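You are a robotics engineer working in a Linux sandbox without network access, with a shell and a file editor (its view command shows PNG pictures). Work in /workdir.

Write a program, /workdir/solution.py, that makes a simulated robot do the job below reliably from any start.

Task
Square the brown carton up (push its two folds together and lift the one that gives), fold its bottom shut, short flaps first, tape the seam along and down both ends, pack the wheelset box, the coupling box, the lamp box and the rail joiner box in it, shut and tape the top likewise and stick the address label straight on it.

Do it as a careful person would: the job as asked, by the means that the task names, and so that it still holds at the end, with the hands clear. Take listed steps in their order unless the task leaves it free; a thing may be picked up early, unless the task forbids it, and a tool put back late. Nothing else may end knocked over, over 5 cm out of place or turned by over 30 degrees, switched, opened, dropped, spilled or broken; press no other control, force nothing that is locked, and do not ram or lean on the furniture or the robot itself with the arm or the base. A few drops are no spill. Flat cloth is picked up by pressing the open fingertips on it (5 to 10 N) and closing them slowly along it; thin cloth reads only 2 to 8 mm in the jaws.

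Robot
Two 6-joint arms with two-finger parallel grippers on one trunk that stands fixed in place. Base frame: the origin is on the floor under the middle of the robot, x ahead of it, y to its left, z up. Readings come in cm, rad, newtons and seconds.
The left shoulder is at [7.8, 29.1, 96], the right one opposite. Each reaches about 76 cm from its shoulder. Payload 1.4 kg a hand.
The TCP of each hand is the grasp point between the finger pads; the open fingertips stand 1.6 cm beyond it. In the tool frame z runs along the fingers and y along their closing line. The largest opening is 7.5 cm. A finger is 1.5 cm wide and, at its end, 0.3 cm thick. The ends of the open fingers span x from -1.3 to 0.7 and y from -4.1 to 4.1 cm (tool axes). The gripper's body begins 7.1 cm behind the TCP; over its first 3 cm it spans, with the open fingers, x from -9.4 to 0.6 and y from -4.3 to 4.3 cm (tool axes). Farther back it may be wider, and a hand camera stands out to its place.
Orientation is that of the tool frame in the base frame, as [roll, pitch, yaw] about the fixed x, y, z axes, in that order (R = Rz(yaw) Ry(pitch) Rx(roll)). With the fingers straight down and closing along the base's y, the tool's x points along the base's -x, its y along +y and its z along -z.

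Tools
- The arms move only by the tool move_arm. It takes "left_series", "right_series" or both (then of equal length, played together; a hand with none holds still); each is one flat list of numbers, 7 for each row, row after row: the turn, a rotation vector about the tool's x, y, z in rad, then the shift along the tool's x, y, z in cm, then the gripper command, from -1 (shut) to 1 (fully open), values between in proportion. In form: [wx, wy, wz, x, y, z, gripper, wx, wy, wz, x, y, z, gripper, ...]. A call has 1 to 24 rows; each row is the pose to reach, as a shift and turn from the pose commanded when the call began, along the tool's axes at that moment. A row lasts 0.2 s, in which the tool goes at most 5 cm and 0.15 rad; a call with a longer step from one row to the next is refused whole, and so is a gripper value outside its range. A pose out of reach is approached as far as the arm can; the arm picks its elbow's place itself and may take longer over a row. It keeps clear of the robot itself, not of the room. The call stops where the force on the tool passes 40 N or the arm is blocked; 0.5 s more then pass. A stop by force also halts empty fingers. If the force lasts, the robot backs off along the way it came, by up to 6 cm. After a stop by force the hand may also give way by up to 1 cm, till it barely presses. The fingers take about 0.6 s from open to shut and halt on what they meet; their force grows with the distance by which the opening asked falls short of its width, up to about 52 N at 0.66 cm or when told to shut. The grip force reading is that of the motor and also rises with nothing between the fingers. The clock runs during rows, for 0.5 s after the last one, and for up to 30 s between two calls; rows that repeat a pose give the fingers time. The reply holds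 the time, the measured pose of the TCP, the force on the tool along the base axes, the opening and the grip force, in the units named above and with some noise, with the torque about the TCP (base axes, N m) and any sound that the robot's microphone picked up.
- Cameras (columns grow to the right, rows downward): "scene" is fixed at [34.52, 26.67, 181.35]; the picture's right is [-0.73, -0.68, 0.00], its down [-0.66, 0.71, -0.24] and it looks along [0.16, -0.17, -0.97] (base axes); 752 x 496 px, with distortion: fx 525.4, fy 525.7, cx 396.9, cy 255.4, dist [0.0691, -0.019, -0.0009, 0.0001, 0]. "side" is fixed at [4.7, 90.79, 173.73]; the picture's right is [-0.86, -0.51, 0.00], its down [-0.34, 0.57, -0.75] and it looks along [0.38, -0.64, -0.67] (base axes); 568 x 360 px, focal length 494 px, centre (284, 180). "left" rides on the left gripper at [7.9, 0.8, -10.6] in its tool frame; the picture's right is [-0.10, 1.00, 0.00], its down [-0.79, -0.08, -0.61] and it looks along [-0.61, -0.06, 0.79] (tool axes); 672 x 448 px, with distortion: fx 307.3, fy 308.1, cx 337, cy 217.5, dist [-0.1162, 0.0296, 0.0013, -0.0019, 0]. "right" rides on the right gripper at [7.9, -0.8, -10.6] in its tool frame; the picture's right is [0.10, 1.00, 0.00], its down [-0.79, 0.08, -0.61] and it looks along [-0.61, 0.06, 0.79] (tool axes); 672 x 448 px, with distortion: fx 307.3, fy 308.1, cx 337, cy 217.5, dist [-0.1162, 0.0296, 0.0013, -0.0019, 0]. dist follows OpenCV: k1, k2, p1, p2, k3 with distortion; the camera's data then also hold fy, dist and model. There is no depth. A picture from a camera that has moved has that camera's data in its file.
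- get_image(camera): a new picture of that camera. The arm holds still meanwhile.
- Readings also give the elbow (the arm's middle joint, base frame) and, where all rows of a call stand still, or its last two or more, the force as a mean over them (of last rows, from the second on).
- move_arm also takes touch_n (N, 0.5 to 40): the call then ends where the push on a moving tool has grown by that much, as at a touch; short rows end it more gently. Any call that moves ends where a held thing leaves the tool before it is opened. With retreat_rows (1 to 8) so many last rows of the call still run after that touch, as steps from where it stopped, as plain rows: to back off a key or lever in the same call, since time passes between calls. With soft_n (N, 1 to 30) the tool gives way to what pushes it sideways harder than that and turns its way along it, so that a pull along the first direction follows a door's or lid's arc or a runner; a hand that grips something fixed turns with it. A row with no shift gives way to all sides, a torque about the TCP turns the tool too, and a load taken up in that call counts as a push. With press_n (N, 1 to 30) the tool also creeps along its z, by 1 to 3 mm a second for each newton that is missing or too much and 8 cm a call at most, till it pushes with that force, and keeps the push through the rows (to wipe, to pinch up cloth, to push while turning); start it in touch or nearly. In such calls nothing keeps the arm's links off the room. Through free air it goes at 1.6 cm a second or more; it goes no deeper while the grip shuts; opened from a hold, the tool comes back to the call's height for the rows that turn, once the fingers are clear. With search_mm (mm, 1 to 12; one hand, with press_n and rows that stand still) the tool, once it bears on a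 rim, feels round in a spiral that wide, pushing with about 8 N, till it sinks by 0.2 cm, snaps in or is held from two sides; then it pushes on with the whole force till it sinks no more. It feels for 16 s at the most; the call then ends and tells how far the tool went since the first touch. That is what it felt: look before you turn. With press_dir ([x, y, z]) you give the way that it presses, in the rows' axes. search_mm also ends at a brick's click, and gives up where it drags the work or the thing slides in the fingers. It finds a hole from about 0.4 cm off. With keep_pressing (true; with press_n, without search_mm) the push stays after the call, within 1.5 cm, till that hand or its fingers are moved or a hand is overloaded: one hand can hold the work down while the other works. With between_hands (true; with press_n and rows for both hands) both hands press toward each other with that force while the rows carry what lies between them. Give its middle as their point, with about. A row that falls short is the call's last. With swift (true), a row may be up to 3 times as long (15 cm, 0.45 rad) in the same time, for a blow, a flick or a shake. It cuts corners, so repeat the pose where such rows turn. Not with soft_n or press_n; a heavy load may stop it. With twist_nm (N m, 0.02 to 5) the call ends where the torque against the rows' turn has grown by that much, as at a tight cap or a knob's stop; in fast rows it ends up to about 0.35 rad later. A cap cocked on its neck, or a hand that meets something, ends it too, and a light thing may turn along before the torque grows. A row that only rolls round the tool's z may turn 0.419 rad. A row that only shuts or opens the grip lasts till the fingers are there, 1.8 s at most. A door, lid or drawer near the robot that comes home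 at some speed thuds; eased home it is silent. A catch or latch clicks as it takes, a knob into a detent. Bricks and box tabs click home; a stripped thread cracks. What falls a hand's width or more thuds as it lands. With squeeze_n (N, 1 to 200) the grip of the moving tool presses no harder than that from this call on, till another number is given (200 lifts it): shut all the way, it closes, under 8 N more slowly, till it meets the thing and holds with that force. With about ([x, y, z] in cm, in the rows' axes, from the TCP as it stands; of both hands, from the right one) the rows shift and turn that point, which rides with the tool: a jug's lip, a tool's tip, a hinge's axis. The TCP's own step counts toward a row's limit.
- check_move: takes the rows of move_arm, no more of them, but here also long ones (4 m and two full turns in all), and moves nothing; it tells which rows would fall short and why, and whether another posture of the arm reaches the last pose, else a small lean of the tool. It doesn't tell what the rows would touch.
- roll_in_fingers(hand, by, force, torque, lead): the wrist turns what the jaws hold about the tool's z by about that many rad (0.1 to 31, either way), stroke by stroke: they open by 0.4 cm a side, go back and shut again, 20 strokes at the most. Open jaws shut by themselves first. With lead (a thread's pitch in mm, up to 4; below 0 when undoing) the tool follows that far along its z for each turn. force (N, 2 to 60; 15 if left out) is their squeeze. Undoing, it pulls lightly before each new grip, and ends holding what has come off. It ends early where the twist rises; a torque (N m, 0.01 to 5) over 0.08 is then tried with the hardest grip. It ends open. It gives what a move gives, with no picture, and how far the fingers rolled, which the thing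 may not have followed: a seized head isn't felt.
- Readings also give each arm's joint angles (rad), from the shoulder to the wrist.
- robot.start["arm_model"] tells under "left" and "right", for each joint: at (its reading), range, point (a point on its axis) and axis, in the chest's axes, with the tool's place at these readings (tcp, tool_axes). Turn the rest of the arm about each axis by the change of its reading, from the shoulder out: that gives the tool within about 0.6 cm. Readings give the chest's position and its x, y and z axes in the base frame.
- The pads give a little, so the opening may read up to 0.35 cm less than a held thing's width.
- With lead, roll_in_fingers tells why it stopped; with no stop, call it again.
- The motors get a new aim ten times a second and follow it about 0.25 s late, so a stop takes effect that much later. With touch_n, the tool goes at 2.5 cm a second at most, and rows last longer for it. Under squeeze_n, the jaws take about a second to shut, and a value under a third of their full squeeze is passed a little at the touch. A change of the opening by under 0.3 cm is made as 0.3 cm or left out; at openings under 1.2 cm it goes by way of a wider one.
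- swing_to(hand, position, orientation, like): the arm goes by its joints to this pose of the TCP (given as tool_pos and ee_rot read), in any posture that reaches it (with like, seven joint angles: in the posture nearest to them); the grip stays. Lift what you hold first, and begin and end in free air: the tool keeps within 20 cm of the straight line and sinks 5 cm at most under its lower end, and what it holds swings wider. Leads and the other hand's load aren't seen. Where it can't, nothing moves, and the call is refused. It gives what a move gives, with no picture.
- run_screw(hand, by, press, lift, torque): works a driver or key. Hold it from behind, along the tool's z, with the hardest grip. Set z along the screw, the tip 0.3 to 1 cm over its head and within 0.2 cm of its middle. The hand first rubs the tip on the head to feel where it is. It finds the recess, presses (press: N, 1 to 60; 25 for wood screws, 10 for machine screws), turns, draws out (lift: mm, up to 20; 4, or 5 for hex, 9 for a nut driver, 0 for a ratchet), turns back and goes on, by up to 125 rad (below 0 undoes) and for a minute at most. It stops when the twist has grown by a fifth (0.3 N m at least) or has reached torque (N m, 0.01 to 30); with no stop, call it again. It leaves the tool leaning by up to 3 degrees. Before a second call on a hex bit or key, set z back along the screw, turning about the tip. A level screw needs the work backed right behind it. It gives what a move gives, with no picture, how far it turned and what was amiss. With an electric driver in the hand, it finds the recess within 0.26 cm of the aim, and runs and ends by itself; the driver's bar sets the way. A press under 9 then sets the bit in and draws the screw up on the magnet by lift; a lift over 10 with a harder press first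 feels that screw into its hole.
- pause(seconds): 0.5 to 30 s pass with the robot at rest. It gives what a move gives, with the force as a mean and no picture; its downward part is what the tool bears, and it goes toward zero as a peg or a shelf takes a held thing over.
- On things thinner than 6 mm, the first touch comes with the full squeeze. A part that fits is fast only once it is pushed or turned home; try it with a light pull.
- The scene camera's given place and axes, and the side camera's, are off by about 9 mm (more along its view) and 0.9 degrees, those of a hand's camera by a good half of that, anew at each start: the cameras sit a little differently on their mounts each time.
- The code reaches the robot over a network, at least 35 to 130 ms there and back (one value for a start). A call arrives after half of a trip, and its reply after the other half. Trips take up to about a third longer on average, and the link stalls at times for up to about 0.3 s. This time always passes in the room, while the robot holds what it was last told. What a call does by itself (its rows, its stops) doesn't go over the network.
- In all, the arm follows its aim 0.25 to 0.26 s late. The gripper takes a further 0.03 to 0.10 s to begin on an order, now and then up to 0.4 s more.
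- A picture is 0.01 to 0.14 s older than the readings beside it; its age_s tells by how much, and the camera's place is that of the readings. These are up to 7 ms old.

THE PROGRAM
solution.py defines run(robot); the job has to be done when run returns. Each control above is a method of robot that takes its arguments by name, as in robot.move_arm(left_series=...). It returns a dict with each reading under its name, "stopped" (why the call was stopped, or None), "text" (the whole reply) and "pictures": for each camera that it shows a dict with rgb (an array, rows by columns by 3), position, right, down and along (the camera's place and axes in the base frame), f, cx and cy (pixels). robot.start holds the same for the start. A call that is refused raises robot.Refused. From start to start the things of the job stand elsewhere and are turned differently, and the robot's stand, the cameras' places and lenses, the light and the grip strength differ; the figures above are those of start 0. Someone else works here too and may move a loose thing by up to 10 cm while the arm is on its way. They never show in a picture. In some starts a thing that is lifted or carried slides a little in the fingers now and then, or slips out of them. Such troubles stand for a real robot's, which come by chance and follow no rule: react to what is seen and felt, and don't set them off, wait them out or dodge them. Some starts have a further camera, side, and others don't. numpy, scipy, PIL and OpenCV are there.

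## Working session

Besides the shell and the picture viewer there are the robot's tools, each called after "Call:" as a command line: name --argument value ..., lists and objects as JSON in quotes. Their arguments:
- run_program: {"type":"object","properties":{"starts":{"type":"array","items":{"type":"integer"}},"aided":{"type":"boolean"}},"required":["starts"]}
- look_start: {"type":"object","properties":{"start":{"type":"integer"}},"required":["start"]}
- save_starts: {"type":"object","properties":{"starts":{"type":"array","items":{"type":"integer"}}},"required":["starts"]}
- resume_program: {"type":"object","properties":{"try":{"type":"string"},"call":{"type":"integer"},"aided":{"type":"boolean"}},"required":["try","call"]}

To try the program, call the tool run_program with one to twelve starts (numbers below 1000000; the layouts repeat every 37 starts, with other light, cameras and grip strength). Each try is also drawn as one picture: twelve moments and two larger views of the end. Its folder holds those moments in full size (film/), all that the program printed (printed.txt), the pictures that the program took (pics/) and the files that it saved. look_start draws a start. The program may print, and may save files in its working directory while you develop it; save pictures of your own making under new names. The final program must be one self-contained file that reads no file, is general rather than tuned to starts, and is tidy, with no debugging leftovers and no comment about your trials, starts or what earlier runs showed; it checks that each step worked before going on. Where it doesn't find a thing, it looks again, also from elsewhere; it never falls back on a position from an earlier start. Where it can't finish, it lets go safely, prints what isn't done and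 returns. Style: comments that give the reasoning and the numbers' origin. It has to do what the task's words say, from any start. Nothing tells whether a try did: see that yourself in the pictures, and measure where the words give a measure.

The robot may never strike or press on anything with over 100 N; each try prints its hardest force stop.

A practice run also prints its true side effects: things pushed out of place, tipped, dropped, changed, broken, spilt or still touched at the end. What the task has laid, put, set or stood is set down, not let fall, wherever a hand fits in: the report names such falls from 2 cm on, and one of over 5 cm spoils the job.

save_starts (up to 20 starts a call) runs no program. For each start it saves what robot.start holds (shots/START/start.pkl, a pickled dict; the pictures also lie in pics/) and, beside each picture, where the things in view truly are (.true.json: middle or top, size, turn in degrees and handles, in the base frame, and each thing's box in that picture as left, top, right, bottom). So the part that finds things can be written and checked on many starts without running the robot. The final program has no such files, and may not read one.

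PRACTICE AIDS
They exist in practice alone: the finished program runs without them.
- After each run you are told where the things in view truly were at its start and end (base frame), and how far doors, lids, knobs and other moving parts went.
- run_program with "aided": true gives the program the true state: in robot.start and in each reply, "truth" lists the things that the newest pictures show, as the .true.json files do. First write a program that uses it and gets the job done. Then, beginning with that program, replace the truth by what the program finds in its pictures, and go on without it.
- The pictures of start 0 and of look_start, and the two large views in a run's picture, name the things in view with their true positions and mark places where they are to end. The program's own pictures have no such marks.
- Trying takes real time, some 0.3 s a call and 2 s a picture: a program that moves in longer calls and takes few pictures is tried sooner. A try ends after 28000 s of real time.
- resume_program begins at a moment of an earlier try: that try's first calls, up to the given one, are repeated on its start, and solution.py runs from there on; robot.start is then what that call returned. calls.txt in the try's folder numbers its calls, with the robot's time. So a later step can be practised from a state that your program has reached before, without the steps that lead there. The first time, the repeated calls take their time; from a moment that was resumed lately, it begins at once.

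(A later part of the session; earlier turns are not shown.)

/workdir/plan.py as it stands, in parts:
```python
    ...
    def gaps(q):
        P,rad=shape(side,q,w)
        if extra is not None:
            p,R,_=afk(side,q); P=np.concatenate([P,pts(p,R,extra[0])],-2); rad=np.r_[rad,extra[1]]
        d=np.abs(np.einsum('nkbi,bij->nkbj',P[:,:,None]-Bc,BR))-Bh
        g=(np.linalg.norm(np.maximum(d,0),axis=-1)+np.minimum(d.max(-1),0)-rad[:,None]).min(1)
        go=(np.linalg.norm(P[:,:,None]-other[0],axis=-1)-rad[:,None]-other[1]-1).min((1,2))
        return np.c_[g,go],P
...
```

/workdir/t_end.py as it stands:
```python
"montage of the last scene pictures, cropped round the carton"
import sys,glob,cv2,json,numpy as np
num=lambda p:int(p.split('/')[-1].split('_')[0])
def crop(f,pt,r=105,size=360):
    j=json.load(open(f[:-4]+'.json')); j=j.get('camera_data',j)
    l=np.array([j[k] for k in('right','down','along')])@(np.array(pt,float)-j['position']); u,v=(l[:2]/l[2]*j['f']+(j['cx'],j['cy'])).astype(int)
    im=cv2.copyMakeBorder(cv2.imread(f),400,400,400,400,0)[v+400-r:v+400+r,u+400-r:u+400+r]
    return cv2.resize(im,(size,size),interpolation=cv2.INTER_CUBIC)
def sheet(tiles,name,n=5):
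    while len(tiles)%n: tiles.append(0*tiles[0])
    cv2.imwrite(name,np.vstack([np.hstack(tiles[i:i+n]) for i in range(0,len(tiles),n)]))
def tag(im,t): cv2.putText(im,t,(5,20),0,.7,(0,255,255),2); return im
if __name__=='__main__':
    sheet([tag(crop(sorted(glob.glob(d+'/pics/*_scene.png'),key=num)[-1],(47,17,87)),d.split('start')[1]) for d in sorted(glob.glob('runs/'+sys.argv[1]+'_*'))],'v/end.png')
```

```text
truly, at the end (base frame, cm): brown carton middle [53.5, 11.0, 84.7], turned -112.0 degrees; wheelset box middle [51.8, 16.8, 82.4], turned 71.0 degrees; brown carton inside top [46.5, 13.8, 80.8], turned -112.0 degrees; lamp box middle [46.3, 18.8, 82.1], turned 69.0 degrees; rail joiner box middle [42.8, 9.4, 82.0], turned 70.0 degrees; address label middle [43.9, 14.6, 89.5], turned -22.0 degrees; red tape gun middle [51.5, 36.9, 82.9], turned 5.0 degrees; brown carton left wall middle [50.4, 23.7, 84.7], turned to 89.9 degrees (shut 90.0, open 0.0); brown carton left top flap middle [49.1, 20.3, 88.9], turned to 89.9 degrees (shut 90.0, open 0.0); ballast bowl middle [-2.0, 77.0, 83.4], turned -90.0 degrees; brown carton back wall middle [39.6, 16.5, 84.7], turned to 90.1 degrees (shut 90.0, open 0.0); brown carton back top flap middle [43.0, 15.1, 89.3], turned to 90.2 degrees (shut 90.0, open 0.0); spares board middle [56.7, -28.3, 80.7], turned -93.0 degrees; brown carton left bottom flap middle [49.1, 20.3, 80.5], turned to 89.7 degrees (shut 90.0, open 0.0)
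truly, parts that move: brown carton front bottom flap turns from 90 (shut) to 0 (open) degrees: 0 at the start, -2.4 to 90.3 on the way, 90 at the end; brown carton left bottom flap turns from 90 (shut) to 0 (open) degrees: 0 at the start, -0.3 to 135.9 on the way, 89.7 at the end; brown carton back bottom flap turns from 90 (shut) to 0 (open) degrees: 0 at the start, -0.4 to 90.3 on the way, 90 at the end; brown carton right bottom flap turns from 90 (shut) to 0 (open) degrees: -0 at the start, -1.5 to 135.6 on the way, 89.7 at the end; brown carton right wall turns from 90 (shut) to 0 (open) degrees: 2 at the start, 2 to 135 on the way, 89.9 at the end; brown carton left wall turns from 90 (shut) to 0 (open) degrees: 2 at the start, 2 to 135 on the way, 89.9 at the end; brown carton back wall turns from 90 (shut) to 0 (open) degrees: 178 at the start, 45 to 178 on the way, 90.1 at the end; brown carton right top flap turns from 90 (shut) to 0 (open) degrees: -0 at the start, -0.4 to 135.7 on the way, 89.9 at the end
Once more, since a move was stopped: stopped in row 4 (left hand): the held thing left the tool; .
The carton is packed, taped and labelled.

start 1020: the program ran to its end; ended at 1554 s after 717 calls; force stops 0; side effects: none; picture: runs/105_start1020/film.png
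truly, at the start (base frame, cm): brown carton middle [51.7, 28.0, 80.2], turned -98.0 degrees; wheelset box middle [51.5, -2.9, 83.1], turned -3.0 degrees; brown carton inside top [47.7, 28.5, 87.6], turned -98.0 degrees; coupling box middle [50.9, -12.2, 82.6], turned -1.0 degrees; lamp box middle [61.8, -3.4, 82.8], turned -5.0 degrees; rail joiner box middle [61.0, -12.8, 82.7], turned -5.0 degrees; address label middle [73.2, -8.8, 88.9], turned -93.0 degrees; brown carton back bottom flap middle [41.5, 14.7, 81.1], turned to 0.0 degrees (shut 90.0, open 0.0); brown carton front bottom flap middle [43.5, 29.1, 80.2], turned to 0.0 degrees (shut 90.0, open 0.0); brown carton left bottom flap middle [44.3, 32.3, 80.8], turned to 0.0 degrees (shut 90.0, open 0.0); brown carton right bottom flap middle [41.4, 11.5, 80.4], turned to -0.0 degrees (shut 90.0, open 0.0); brown carton back wall middle [49.7, 13.6, 81.1], turned to 178.0 degrees (shut 90.0, open 0.0); brown carton left wall middle [52.1, 31.2, 80.8], turned to 2.0 degrees (shut 90.0, open 0.0); brown carton right wall middle [49.2, 10.4, 80.4], turned to 2.0 degrees (shut 90.0, open 0.0); spares board middle [62.2, -8.2, 80.7], turned -93.0 degrees; brown carton back top flap middle [57.8, 12.5, 81.1], turned to 0.0 degrees (shut 90.0, open 0.0)
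truly, at the end (base frame, cm): brown carton middle [55.1, 16.3, 84.7], turned -108.0 degrees; wheelset box middle [52.6, 22.0, 82.4], turned 72.0 degrees; brown carton inside top [48.0, 18.6, 80.8], turned -108.0 degrees; coupling box middle [49.5, 12.7, 81.9], turned 73.0 degrees; lamp box middle [47.2, 23.6, 82.1], turned 72.0 degrees; rail joiner box middle [44.3, 14.1, 82.0], turned -108.0 degrees; address label middle [45.4, 19.3, 89.5], turned -18.0 degrees; red tape gun middle [57.8, 55.4, 82.9], turned 7.0 degrees; brown carton left wall middle [51.3, 28.8, 84.7], turned to 89.8 degrees (shut 90.0, open 0.0); brown carton left top flap middle [50.2, 25.3, 88.9], turned to 89.9 degrees (shut 90.0, open 0.0); brown carton back wall middle [40.9, 20.9, 84.7], turned to 90.2 degrees (shut 90.0, open 0.0); brown carton back top flap middle [44.4, 19.8, 89.3], turned to 90.2 degrees (shut 90.0, open 0.0); brown carton left bottom flap middle [50.2, 25.3, 80.5], turned to 89.7 degrees (shut 90.0, open 0.0); brown carton back bottom flap middle [44.4, 19.8, 80.2], turned to 90.0 degrees (shut 90.0, open 0.0)
truly, parts that move: brown carton back bottom flap turns from 90 (shut) to 0 (open) degrees: 0 at the start, -0.6 to 90.3 on the way, 90 at the end; brown carton front bottom flap turns from 90 (shut) to 0 (open) degrees: 0 at the start, -1.5 to 90.3 on the way, 90 at the end; brown carton left bottom flap turns from 90 (shut) to 0 (open) degrees: 0 at the start, -0.6 to 136.7 on the way, 89.7 at the end; brown carton right bottom flap turns from 90 (shut) to 0 (open) degrees: -0 at the start, -0.8 to 137.8 on the way, 89.7 at the end; brown carton back wall turns from 90 (shut) to 0 (open) degrees: 178 at the start, 45 to 178 on the way, 90.2 at the end; brown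 carton left wall turns from 90 (shut) to 0 (open) degrees: 2 at the start, 2 to 135 on the way, 89.8 at the end; brown carton right wall turns from 90 (shut) to 0 (open) degrees: 2 at the start, 2 to 135 on the way, 89.8 at the end; brown carton back top flap turns from 90 (shut) to 0 (open) degrees: 0 at the start, -1.3 to 90.3 on the way, 90.2 at the end
Once more, since a move was stopped: stopped in row 18 (left hand): the held thing left the tool;.
Once more, since a move was stopped: stopped in row 8 (left hand): the held thing left the tool; .
The carton is packed, taped and labelled.

start 1021: the program ran to its end; ended at 1338 s after 614 calls; force stops 0; side effects: none; picture: runs/105_start1021/film.png
truly, at the start (base frame, cm): wheelset box middle [47.7, -13.0, 83.1], turned -1.0 degrees; brown carton inside top [44.4, 22.9, 87.6], turned -108.0 degrees; coupling box middle [47.5, -22.4, 82.6], turned 1.0 degrees; lamp box middle [58.0, -13.1, 82.8], turned -3.0 degrees; rail joiner box middle [57.6, -22.5, 82.7], turned -3.0 degrees; address label middle [69.6, -18.1, 88.9], turned -91.0 degrees; brown carton back bottom flap middle [35.8, 10.5, 81.1], turned to 0.0 degrees (shut 90.0, open 0.0); brown carton right bottom flap middle [35.1, 7.3, 80.4], turned to -0.0 degrees (shut 90.0, open 0.0); brown carton front bottom flap middle [40.3, 24.3, 80.2], turned to 0.0 degrees (shut 90.0, open 0.0); brown carton back wall middle [43.6, 7.9, 81.1], turned to 178.0 degrees (shut 90.0, open 0.0); brown carton left bottom flap middle [41.7, 27.2, 80.8], turned to 0.0 degrees (shut 90.0, open 0.0); brown carton right wall middle [42.6, 4.8, 80.4], turned to 2.0 degrees (shut 90.0, open 0.0); brown carton left wall middle [49.2, 24.8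, 80.8], turned to 2.0 degrees (shut 90.0, open 0.0); brown carton back top flap middle [51.4, 5.3, 81.1], turned to 0.0 degrees (shut 90.0, open 0.0); brown carton right top flap middle [50.0, 2.3, 80.4], turned to -0.0 degrees (shut 90.0, open 0.0); brown carton front top flap middle [56.0, 19.1, 80.2], turned to 0.0 degrees (shut 90.0, open 0.0)
truly, at the end (base frame, cm): brown carton middle [55.0, 13.3, 84.7], turned -113.0 degrees; wheelset box middle [53.1, 19.2, 82.4], turned 68.0 degrees; brown carton inside top [48.2, 16.2, 80.8], turned -113.0 degrees; coupling box middle [49.1, 10.3, 81.9], turned 69.0 degrees; lamp box middle [48.2, 21.5, 82.1], turned 67.0 degrees; rail joiner box middle [44.3, 12.2, 82.0], turned 67.0 degrees; address label middle [45.9, 17.0, 89.5], turned -23.0 degrees; red tape gun middle [51.4, 46.7, 82.9], turned -3.0 degrees; brown carton left wall middle [52.3, 26.1, 84.7], turned to 89.8 degrees (shut 90.0, open 0.0); brown carton left top flap middle [50.9, 22.7, 88.9], turned to 89.9 degrees (shut 90.0, open 0.0); brown carton back wall middle [41.3, 19.1, 84.7], turned to 90.2 degrees (shut 90.0, open 0.0); brown carton back top flap middle [44.7, 17.7, 89.3], turned to 90.2 degrees (shut 90.0, open 0.0); brown carton left bottom flap middle [50.9, 22.7, 80.5], turned to 89.7 degrees (shut 90.0, open 0.0)
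truly, parts that move: brown carton back bottom flap turns from 90 (shut) to 0 (open) degrees: 0 at the start, -0.5 to 90.3 on the way, 90 at the end; brown carton right bottom flap turns from 90 (shut) to 0 (open) degrees: -0 at the start, -1.1 to 136.5 on the way, 89.7 at the end; brown carton front bottom flap turns from 90 (shut) to 0 (open) degrees: 0 at the start, -1.8 to 90.3 on the way, 90 at the end; brown carton back wall turns from 90 (shut) to 0 (open) degrees: 178 at the start, 45 to 178 on the way, 90.2 at the end; brown carton left bottom flap turns from 90 (shut) to 0 (open) degrees: 0 at the start, 0 to 136.7 on the way, 89.7 at the end; brown carton right wall turns from 90 (shut) to 0 (open) degrees: 2 at the start, 2 to 135 on the way, 89.8 at the end; brown carton left wall turns from 90 (shut) to 0 (open) degrees: 2 at the start, 2 to 135 on the way, 89.8 at the end; brown carton back top flap turns from 90 (shut) to 0 (open) degrees: 0 at the start, 0 to 90.3 on the way, 90.2 at the end
The carton is packed, taped and labelled.
```

```bash
cd /workdir && cat > t_end2.py <<'EOF'
from t_end import *
ds=sorted(glob.glob('runs/'+sys.argv[1]+'_*'))
sheet([tag(crop(sorted(glob.glob(d+'/pics/*_scene.png'),key=num)[-1],(47,16,87),95,380),d.split('start')[1]) for d in ds],'v/end.png',4)
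EOF
python3 t_end2.py 105; ls runs/105_start1010/film runs/105_start1010/pics | head -40; python3 -c "
import cv2;print(cv2.imread('runs/105_start1010/film.png').shape)"
```

```text
runs/105_start1010/film:
00_0s.png
01_143s.png
02_404s.png
03_587s.png
04_779s.png
05_939s.png
06_1025s.png
07_1157s.png
08_1198s.png
09_1269s.png
10_1322s.png
11_1382s.png

runs/105_start1010/pics:
000_left.json
000_left.png
000_right.json
000_right.png
000_scene.json
000_scene.png
000_side.json
000_side.png
004_scene.json
004_scene.png
008_scene.json
008_scene.png
011_scene.json
011_scene.png
014_scene.json
014_scene.png
018_left.json
018_left.png
019_right.json
019_right.png
023_left.json
023_left.png
024_right.json
024_right.png
028_left.json
(1000, 1280, 3)
```

View /workdir/v/end.png

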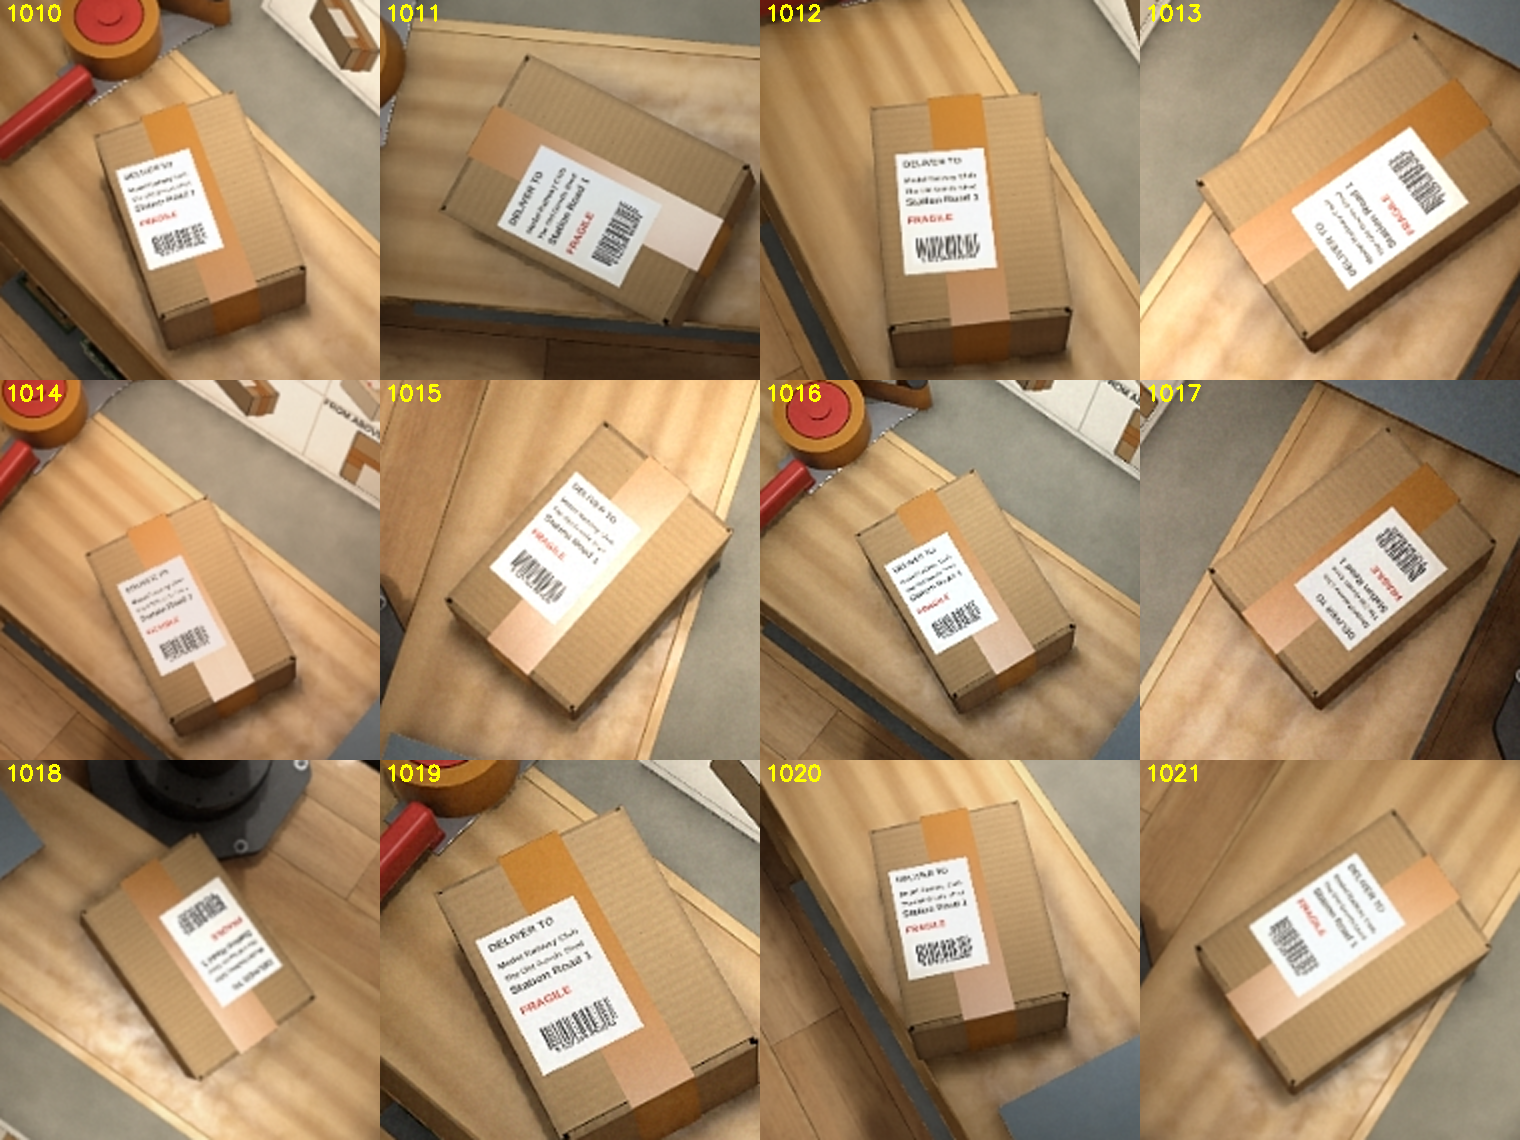

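View /workdir/runs/105_start1020/film.png

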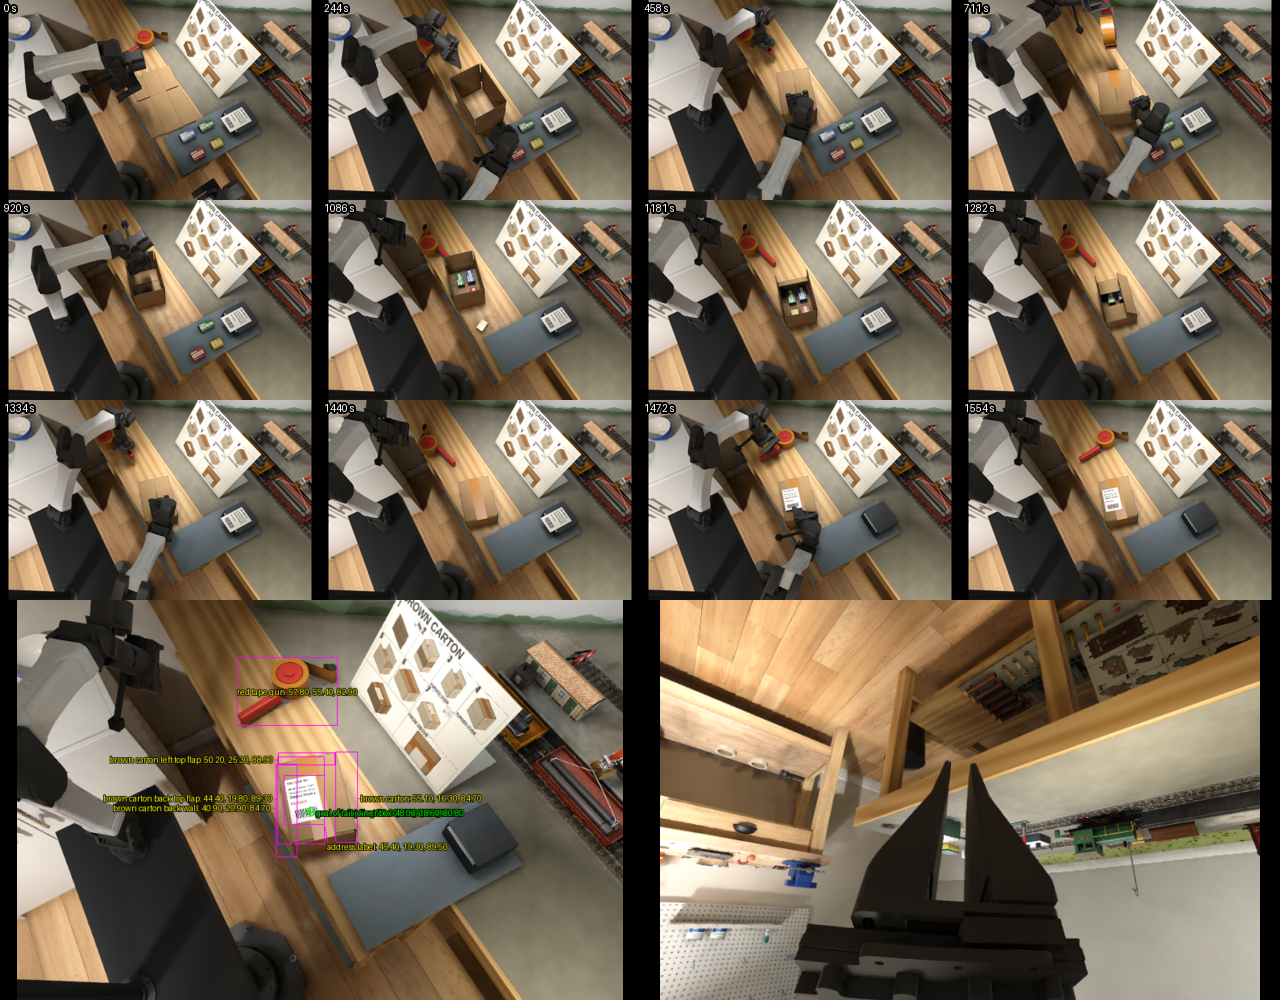

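```bash
cd /workdir && cat > t_mid.py <<'EOF'
"bottom seam and contents of each try of a run"
from t_end import *
A,B=[],[]
for d in sorted(glob.glob('runs/'+sys.argv[1]+'_*')):
    pics=[f for f in sorted(glob.glob(d+'/pics/*.png'),key=num) if num(f)>0]; k=0; ev=[]
    for l in open(d+'/calls.txt'):
        w=l.split()
        if w[3]=='get_image': ev.append((float(w[1]),pics[k])); k+=1
        elif w[3]=='pause': ev.append((float(w[1]),None))
    P=[t for t,f in ev if f is None]; gaps=[i for i in range(1,len(P)) if P[i]-P[i-1]>150]
    before=lambda t,n:[f for u,f in ev if f and u<t and 'scene' in f][-n]
    last_left=lambda t:[u for u,f in ev if f and u<t and 'left' in f][-1]
    after=lambda t:[f for u,f in ev if f and u>t and 'scene' in f][0]
    A.append(tag(crop(before(P[gaps[0]],2),(47,16,92),90,300),d.split('start')[1]))
    B.append(tag(crop(after(last_left(P[gaps[-1]])),(47,26,84),90,300),d.split('start')[1]))
sheet(A+B,'v/mid.png',6)
EOF
python3 t_mid.py 105
```

```text
(no output)
```

View /workdir/v/mid.png

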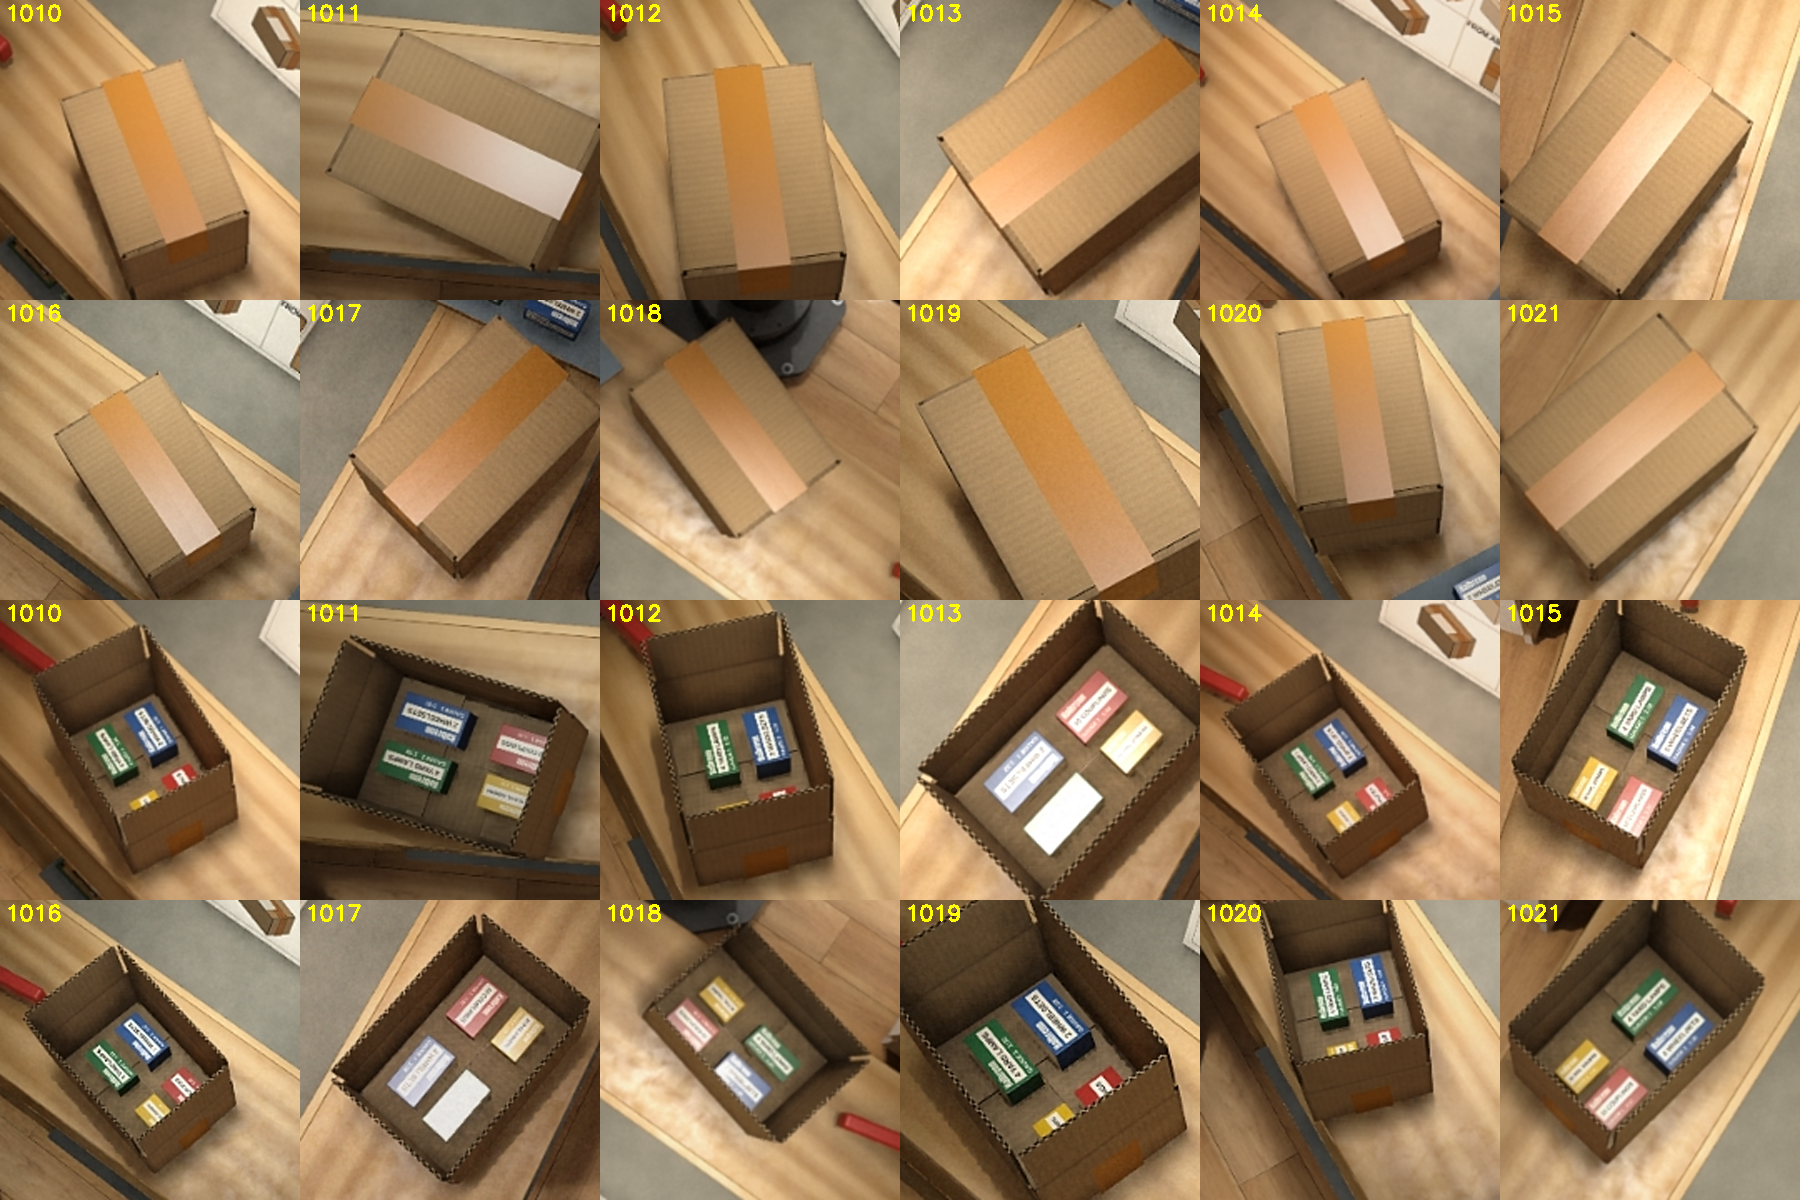

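```bash
cd /workdir && cat > t_seq.py <<'EOF'
"all scene pictures of a try between two picture numbers"
from t_end import *
d='runs/'+sys.argv[1]; a,b=map(int,sys.argv[2:4]); r=int(sys.argv[4]) if len(sys.argv)>4 else 170
fs=[f for f in sorted(glob.glob(d+'/pics/*_scene.png'),key=num) if a<=num(f)<=b]
sheet([tag(crop(f,(50,16,84),r,230),str(num(f))) for f in fs[:40]],'v/g.png',8); print(len(fs))
EOF
python3 t_seq.py 105_start1010 290 560 130; grep -n pause runs/105_start1010/calls.txt | tr '\n' ';'
```

```text
31
68:68 153.3 s pause;96:96 231.7 s pause;105:105 259.7 s pause;115:115 290.4 s pause;248:248 564.2 s pause;264:264 597.6 s pause;453:453 955.7 s pause;462:462 984.0 s pause;472:472 1014.5 s pause;488:488 1056.1 s pause;
```

View /workdir/v/g.png

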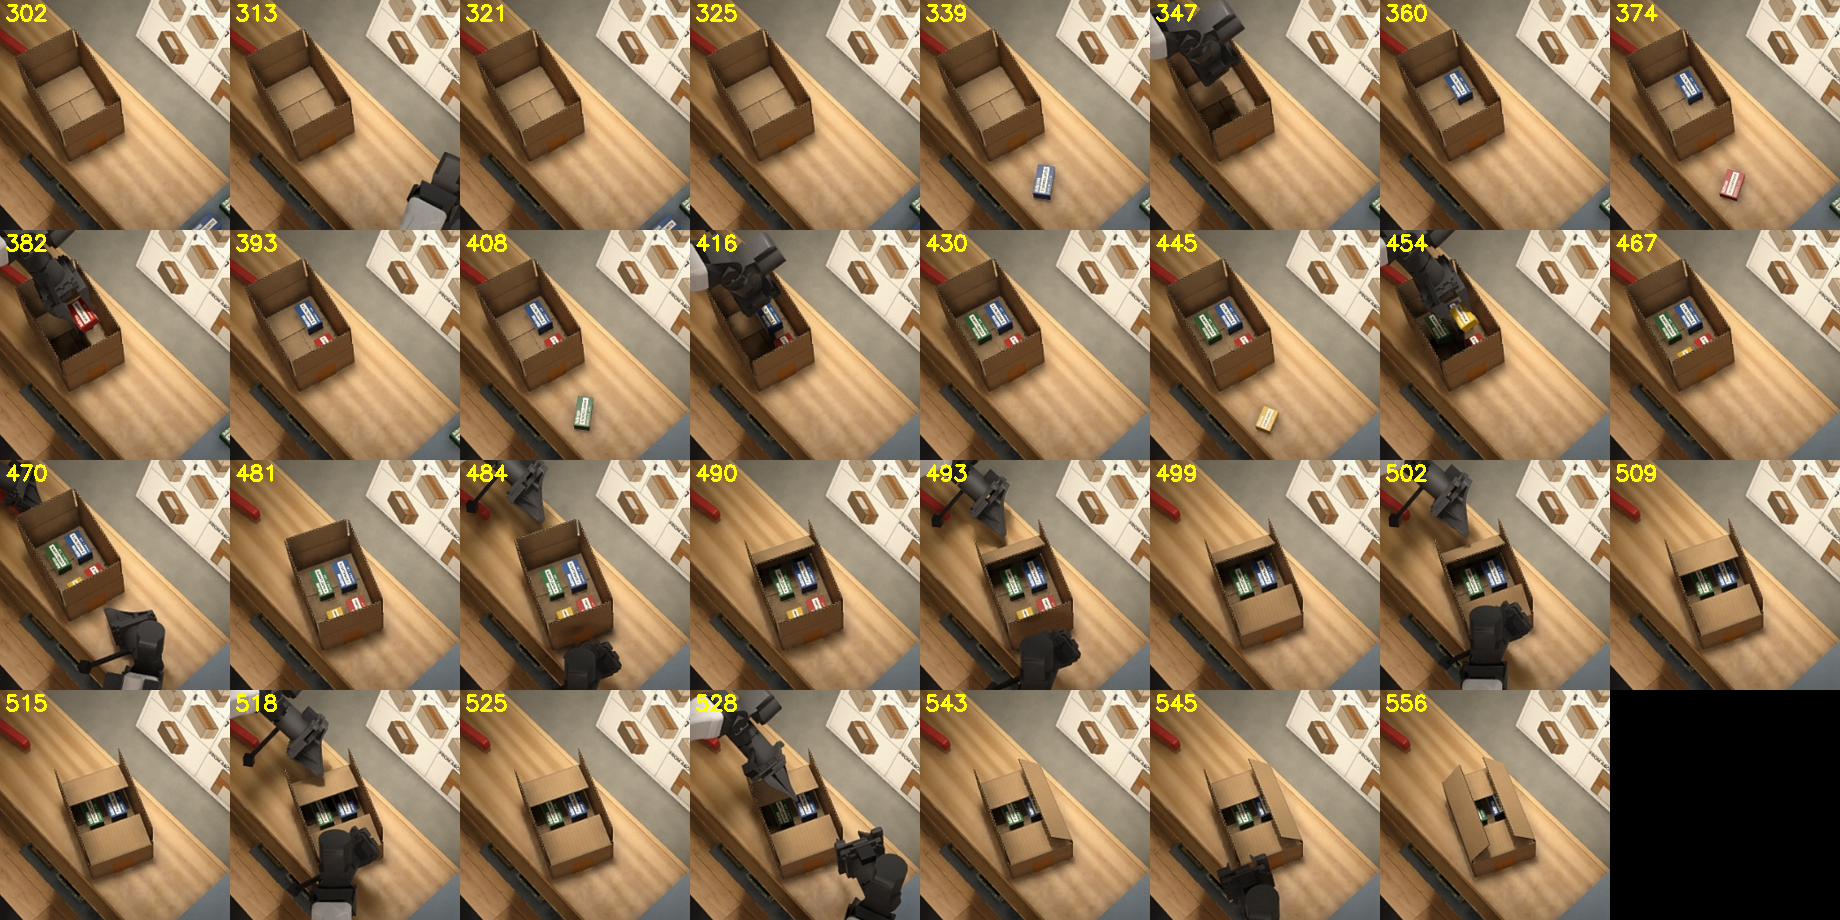

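Call:
run_program --starts '[1022,1023,1024,1025,1026,1027,1028,1029,1031,1032,1034,1035]'

```text
start 1022: the program ran to its end; ended at 1282 s after 607 calls; force stops 0; side effects: none; picture: runs/106_start1022/film.png
truly, at the start (base frame, cm): brown carton middle [48.0, 27.5, 80.2], turned -85.0 degrees; wheelset box middle [45.0, -7.7, 83.1], turned 0.0 degrees; brown carton inside top [44.1, 27.1, 87.6], turned -85.0 degrees; coupling box middle [44.9, -17.1, 82.6], turned 2.0 degrees; lamp box middle [55.3, -7.7, 82.8], turned -2.0 degrees; rail joiner box middle [55.0, -17.1, 82.7], turned -2.0 degrees; address label middle [67.0, -12.5, 88.9], turned -90.0 degrees; brown carton front bottom flap middle [39.8, 26.7, 80.2], turned to 0.0 degrees (shut 90.0, open 0.0); brown carton left bottom flap middle [39.9, 30.0, 80.8], turned to 0.0 degrees (shut 90.0, open 0.0); spares board middle [56.0, -12.5, 80.7], turned -90.0 degrees; brown carton back bottom flap middle [41.2, 12.3, 81.1], turned to 0.0 degrees (shut 90.0, open 0.0); brown carton left wall middle [47.7, 30.7, 80.8], turned to 2.0 degrees (shut 90.0, open 0.0); brown carton right bottom flap middle [41.9, 9.1, 80.4], turned to -0.0 degrees (shut 90.0, open 0.0); brown carton back wall middle [49.4, 13.1, 81.1], turned to 178.0 degrees (shut 90.0, open 0.0); brown carton right wall middle [49.7, 9.8, 80.4], turned to 2.0 degrees (shut 90.0, open 0.0); brown carton left top flap middle [55.6, 31.5, 80.8], turned to 0.0 degrees (shut 90.0, open 0.0)
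truly, at the end (base frame, cm): brown carton middle [52.7, 11.3, 84.7], turned -112.0 degrees; brown carton inside top [45.8, 14.1, 80.8], turned -112.0 degrees; lamp box middle [45.4, 18.9, 82.1], turned 69.0 degrees; rail joiner box middle [41.9, 9.6, 82.0], turned 69.0 degrees; address label middle [43.3, 14.7, 89.5], turned -22.0 degrees; red tape gun middle [51.8, 51.4, 82.9], turned 9.0 degrees; brown carton left wall middle [49.7, 24.0, 84.7], turned to 89.9 degrees (shut 90.0, open 0.0); brown carton left top flap middle [48.4, 20.6, 88.9], turned to 89.9 degrees (shut 90.0, open 0.0); brown carton back wall middle [38.9, 16.8, 84.7], turned to 90.1 degrees (shut 90.0, open 0.0); brown carton back top flap middle [42.3, 15.5, 89.3], turned to 90.2 degrees (shut 90.0, open 0.0); brown carton left bottom flap middle [48.4, 20.6, 80.5], turned to 89.7 degrees (shut 90.0, open 0.0)
truly, parts that move: brown carton front bottom flap turns from 90 (shut) to 0 (open) degrees: 0 at the start, 0 to 90.3 on the way, 90 at the end; brown carton left bottom flap turns from 90 (shut) to 0 (open) degrees: 0 at the start, -1.4 to 137.2 on the way, 89.7 at the end; brown carton back bottom flap turns from 90 (shut) to 0 (open) degrees: 0 at the start, -0.9 to 90.3 on the way, 90 at the end; brown carton left wall turns from 90 (shut) to 0 (open) degrees: 2 at the start, 2 to 135 on the way, 89.9 at the end; brown carton right bottom flap turns from 90 (shut) to 0 (open) degrees: -0 at the start, -0.9 to 135.1 on the way, 89.7 at the end; brown carton back wall turns from 90 (shut) to 0 (open) degrees: 178 at the start, 45 to 178 on the way, 90.1 at the end; brown carton right wall turns from 90 (shut) to 0 (open) degrees: 2 at the start, 2 to 135 on the way, 89.9 at the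 end; brown carton left top flap turns from 90 (shut) to 0 (open) degrees: 0 at the start, 0 to 129.8 on the way, 89.9 at the end
The carton is packed, taped and labelled.

start 1023: the program ran to its end; ended at 1329 s after 607 calls; force stops 0; side effects: none; picture: runs/106_start1023/film.png
truly, at the start (base frame, cm): wheelset box middle [40.0, -22.7, 83.1], turned 0.0 degrees; brown carton inside top [39.0, 10.5, 87.6], turned -90.0 degrees; coupling box middle [39.9, -32.1, 82.6], turned 2.0 degrees; lamp box middle [50.3, -22.7, 82.8], turned -2.0 degrees; rail joiner box middle [50.0, -32.1, 82.7], turned -2.0 degrees; address label middle [62.0, -27.5, 88.9], turned -90.0 degrees; brown carton left bottom flap middle [35.1, 13.8, 80.8], turned to 0.0 degrees (shut 90.0, open 0.0); brown carton front bottom flap middle [34.7, 10.5, 80.2], turned to 0.0 degrees (shut 90.0, open 0.0); brown carton back bottom flap middle [34.7, -4.0, 81.1], turned to 0.0 degrees (shut 90.0, open 0.0); brown carton right bottom flap middle [35.1, -7.3, 80.4], turned to -0.0 degrees (shut 90.0, open 0.0); brown carton left wall middle [43.0, 13.8, 80.8], turned to 2.0 degrees (shut 90.0, open 0.0); brown carton right wall middle [43.0, -7.3, 80.4], turned to 2.0 degrees (shut 90.0, open 0.0); spares board middle [51.0, -27.5, 80.7], turned -90.0 degrees; brown carton back wall middle [43.0, -4.0, 81.1], turned to 178.0 degrees (shut 90.0, open 0.0); brown carton left top flap middle [50.9, 13.8, 80.8], turned to 0.0 degrees (shut 90.0, open 0.0); brown carton right top flap middle [50.9, -7.3, 80.4], turned to -0.0 degrees (shut 90.0, open 0.0)
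truly, at the end (base frame, cm): brown carton middle [52.5, 11.2, 84.7], turned -113.0 degrees; wheelset box middle [50.6, 17.0, 82.4], turned 66.0 degrees; brown carton inside top [45.7, 14.1, 80.8], turned -113.0 degrees; coupling box middle [47.2, 8.4, 81.9], turned 68.0 degrees; rail joiner box middle [41.8, 10.0, 82.0], turned 67.0 degrees; address label middle [43.4, 15.3, 89.5], turned -24.0 degrees; red tape gun middle [45.9, 33.3, 82.9], turned 1.0 degrees; brown carton left wall middle [49.9, 23.9, 84.7], turned to 89.9 degrees (shut 90.0, open 0.0); spares board middle [51.0, -27.5, 80.7], turned -90.0 degrees; brown carton left top flap middle [48.4, 20.6, 88.9], turned to 89.9 degrees (shut 90.0, open 0.0); brown carton back wall middle [38.8, 17.1, 84.7], turned to 90.1 degrees (shut 90.0, open 0.0); brown carton back top flap middle [42.2, 15.6, 89.3], turned to 90.2 degrees (shut 90.0, open 0.0); brown carton left bottom flap middle [48.4, 20.6, 80.5], turned to 89.7 degrees (shut 90.0, open 0.0)
truly, parts that move: brown carton left bottom flap turns from 90 (shut) to 0 (open) degrees: 0 at the start, 0 to 135.7 on the way, 89.7 at the end; brown carton front bottom flap turns from 90 (shut) to 0 (open) degrees: 0 at the start, -3.1 to 90.3 on the way, 90 at the end; brown carton back bottom flap turns from 90 (shut) to 0 (open) degrees: 0 at the start, -0.3 to 90.3 on the way, 90 at the end; brown carton right bottom flap turns from 90 (shut) to 0 (open) degrees: -0 at the start, -1.2 to 135.8 on the way, 89.7 at the end; brown carton left wall turns from 90 (shut) to 0 (open) degrees: 2 at the start, 2 to 135 on the way, 89.9 at the end; brown carton right wall turns from 90 (shut) to 0 (open) degrees: 2 at the start, 2 to 91.7 on the way, 89.9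 at the end; brown carton back wall turns from 90 (shut) to 0 (open) degrees: 178 at the start, 45 to 178 on the way, 90.1 at the end; brown carton left top flap turns from 90 (shut) to 0 (open) degrees: 0 at the start, 0 to 129.8 on the way, 89.9 at the end
The carton is packed, taped and labelled.

start 1024: the program ran to its end; ended at 1292 s after 607 calls; force stops 0; side effects: none; picture: runs/106_start1024/film.png
truly, at the start (base frame, cm): brown carton middle [50.3, 10.7, 80.2], turned -99.0 degrees; wheelset box middle [52.0, -22.9, 83.1], turned 0.0 degrees; brown carton inside top [46.4, 11.3, 87.6], turned -99.0 degrees; coupling box middle [51.9, -32.3, 82.6], turned 2.0 degrees; lamp box middle [62.3, -23.0, 82.8], turned -2.0 degrees; rail joiner box middle [62.0, -32.4, 82.7], turned -2.0 degrees; address label middle [74.0, -27.8, 88.9], turned -90.0 degrees; brown carton front bottom flap middle [42.2, 11.9, 80.2], turned to 0.0 degrees (shut 90.0, open 0.0); brown carton back bottom flap middle [40.0, -2.4, 81.1], turned to 0.0 degrees (shut 90.0, open 0.0); brown carton left bottom flap middle [43.0, 15.1, 80.8], turned to 0.0 degrees (shut 90.0, open 0.0); brown carton right bottom flap middle [39.9, -5.7, 80.4], turned to -0.0 degrees (shut 90.0, open 0.0); brown carton left wall middle [50.8, 13.9, 80.8], turned to 2.0 degrees (shut 90.0, open 0.0); brown carton back wall middle [48.2, -3.6, 81.1], turned to 178.0 degrees (shut 90.0, open 0.0); brown carton right wall middle [47.7, -6.9, 80.4], turned to 2.0 degrees (shut 90.0, open 0.0); brown carton left top flap middle [58.6, 12.8, 80.8], turned to 0.0 degrees (shut 90.0, open 0.0); brown carton front top flap middle [58.5, 9.5, 80.2], turned to 0.0 degrees (shut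 90.0, open 0.0)
truly, at the end (base frame, cm): brown carton middle [56.1, 8.6, 84.7], turned -108.0 degrees; wheelset box middle [54.0, 14.5, 82.4], turned 71.0 degrees; brown carton inside top [49.0, 10.9, 80.8], turned -108.0 degrees; coupling box middle [50.3, 5.4, 81.9], turned 72.0 degrees; lamp box middle [48.7, 16.1, 82.1], turned 72.0 degrees; rail joiner box middle [45.3, 6.2, 82.0], turned 72.0 degrees; address label middle [46.5, 12.1, 89.5], turned -18.0 degrees; ballast bowl middle [3.0, 77.0, 83.4], turned -90.0 degrees; red tape gun middle [56.4, 31.8, 82.9], turned 0.0 degrees; brown carton left wall middle [52.3, 21.1, 84.7], turned to 89.8 degrees (shut 90.0, open 0.0); brown carton left top flap middle [51.2, 17.6, 88.9], turned to 89.8 degrees (shut 90.0, open 0.0)
truly, parts that move: brown carton front bottom flap turns from 90 (shut) to 0 (open) degrees: 0 at the start, -2.7 to 90.3 on the way, 90 at the end; brown carton back bottom flap turns from 90 (shut) to 0 (open) degrees: 0 at the start, -0.3 to 90.3 on the way, 90 at the end; brown carton left bottom flap turns from 90 (shut) to 0 (open) degrees: 0 at the start, -1.3 to 135.8 on the way, 89.7 at the end; brown carton right bottom flap turns from 90 (shut) to 0 (open) degrees: -0 at the start, -0.6 to 135.1 on the way, 89.7 at the end; brown carton left wall turns from 90 (shut) to 0 (open) degrees: 2 at the start, 2 to 135 on the way, 89.8 at the end; brown carton back wall turns from 90 (shut) to 0 (open) degrees: 178 at the start, 45 to 178 on the way, 90.2 at the end; brown carton right wall turns from 90 (shut) to 0 (open) degrees: 2 at the start, 2 to 92.5 on the way, 89.8 at the end; brown carton left top flap turns from 90 (shut) to 0 (open) degrees: 0 at the start, 0 to 129.8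 on the way, 89.8 at the end
The carton is packed, taped and labelled.

start 1025: the program ran to its end; ended at 1436 s after 660 calls; force stops 0; side effects: none; picture: runs/106_start1025/film.png
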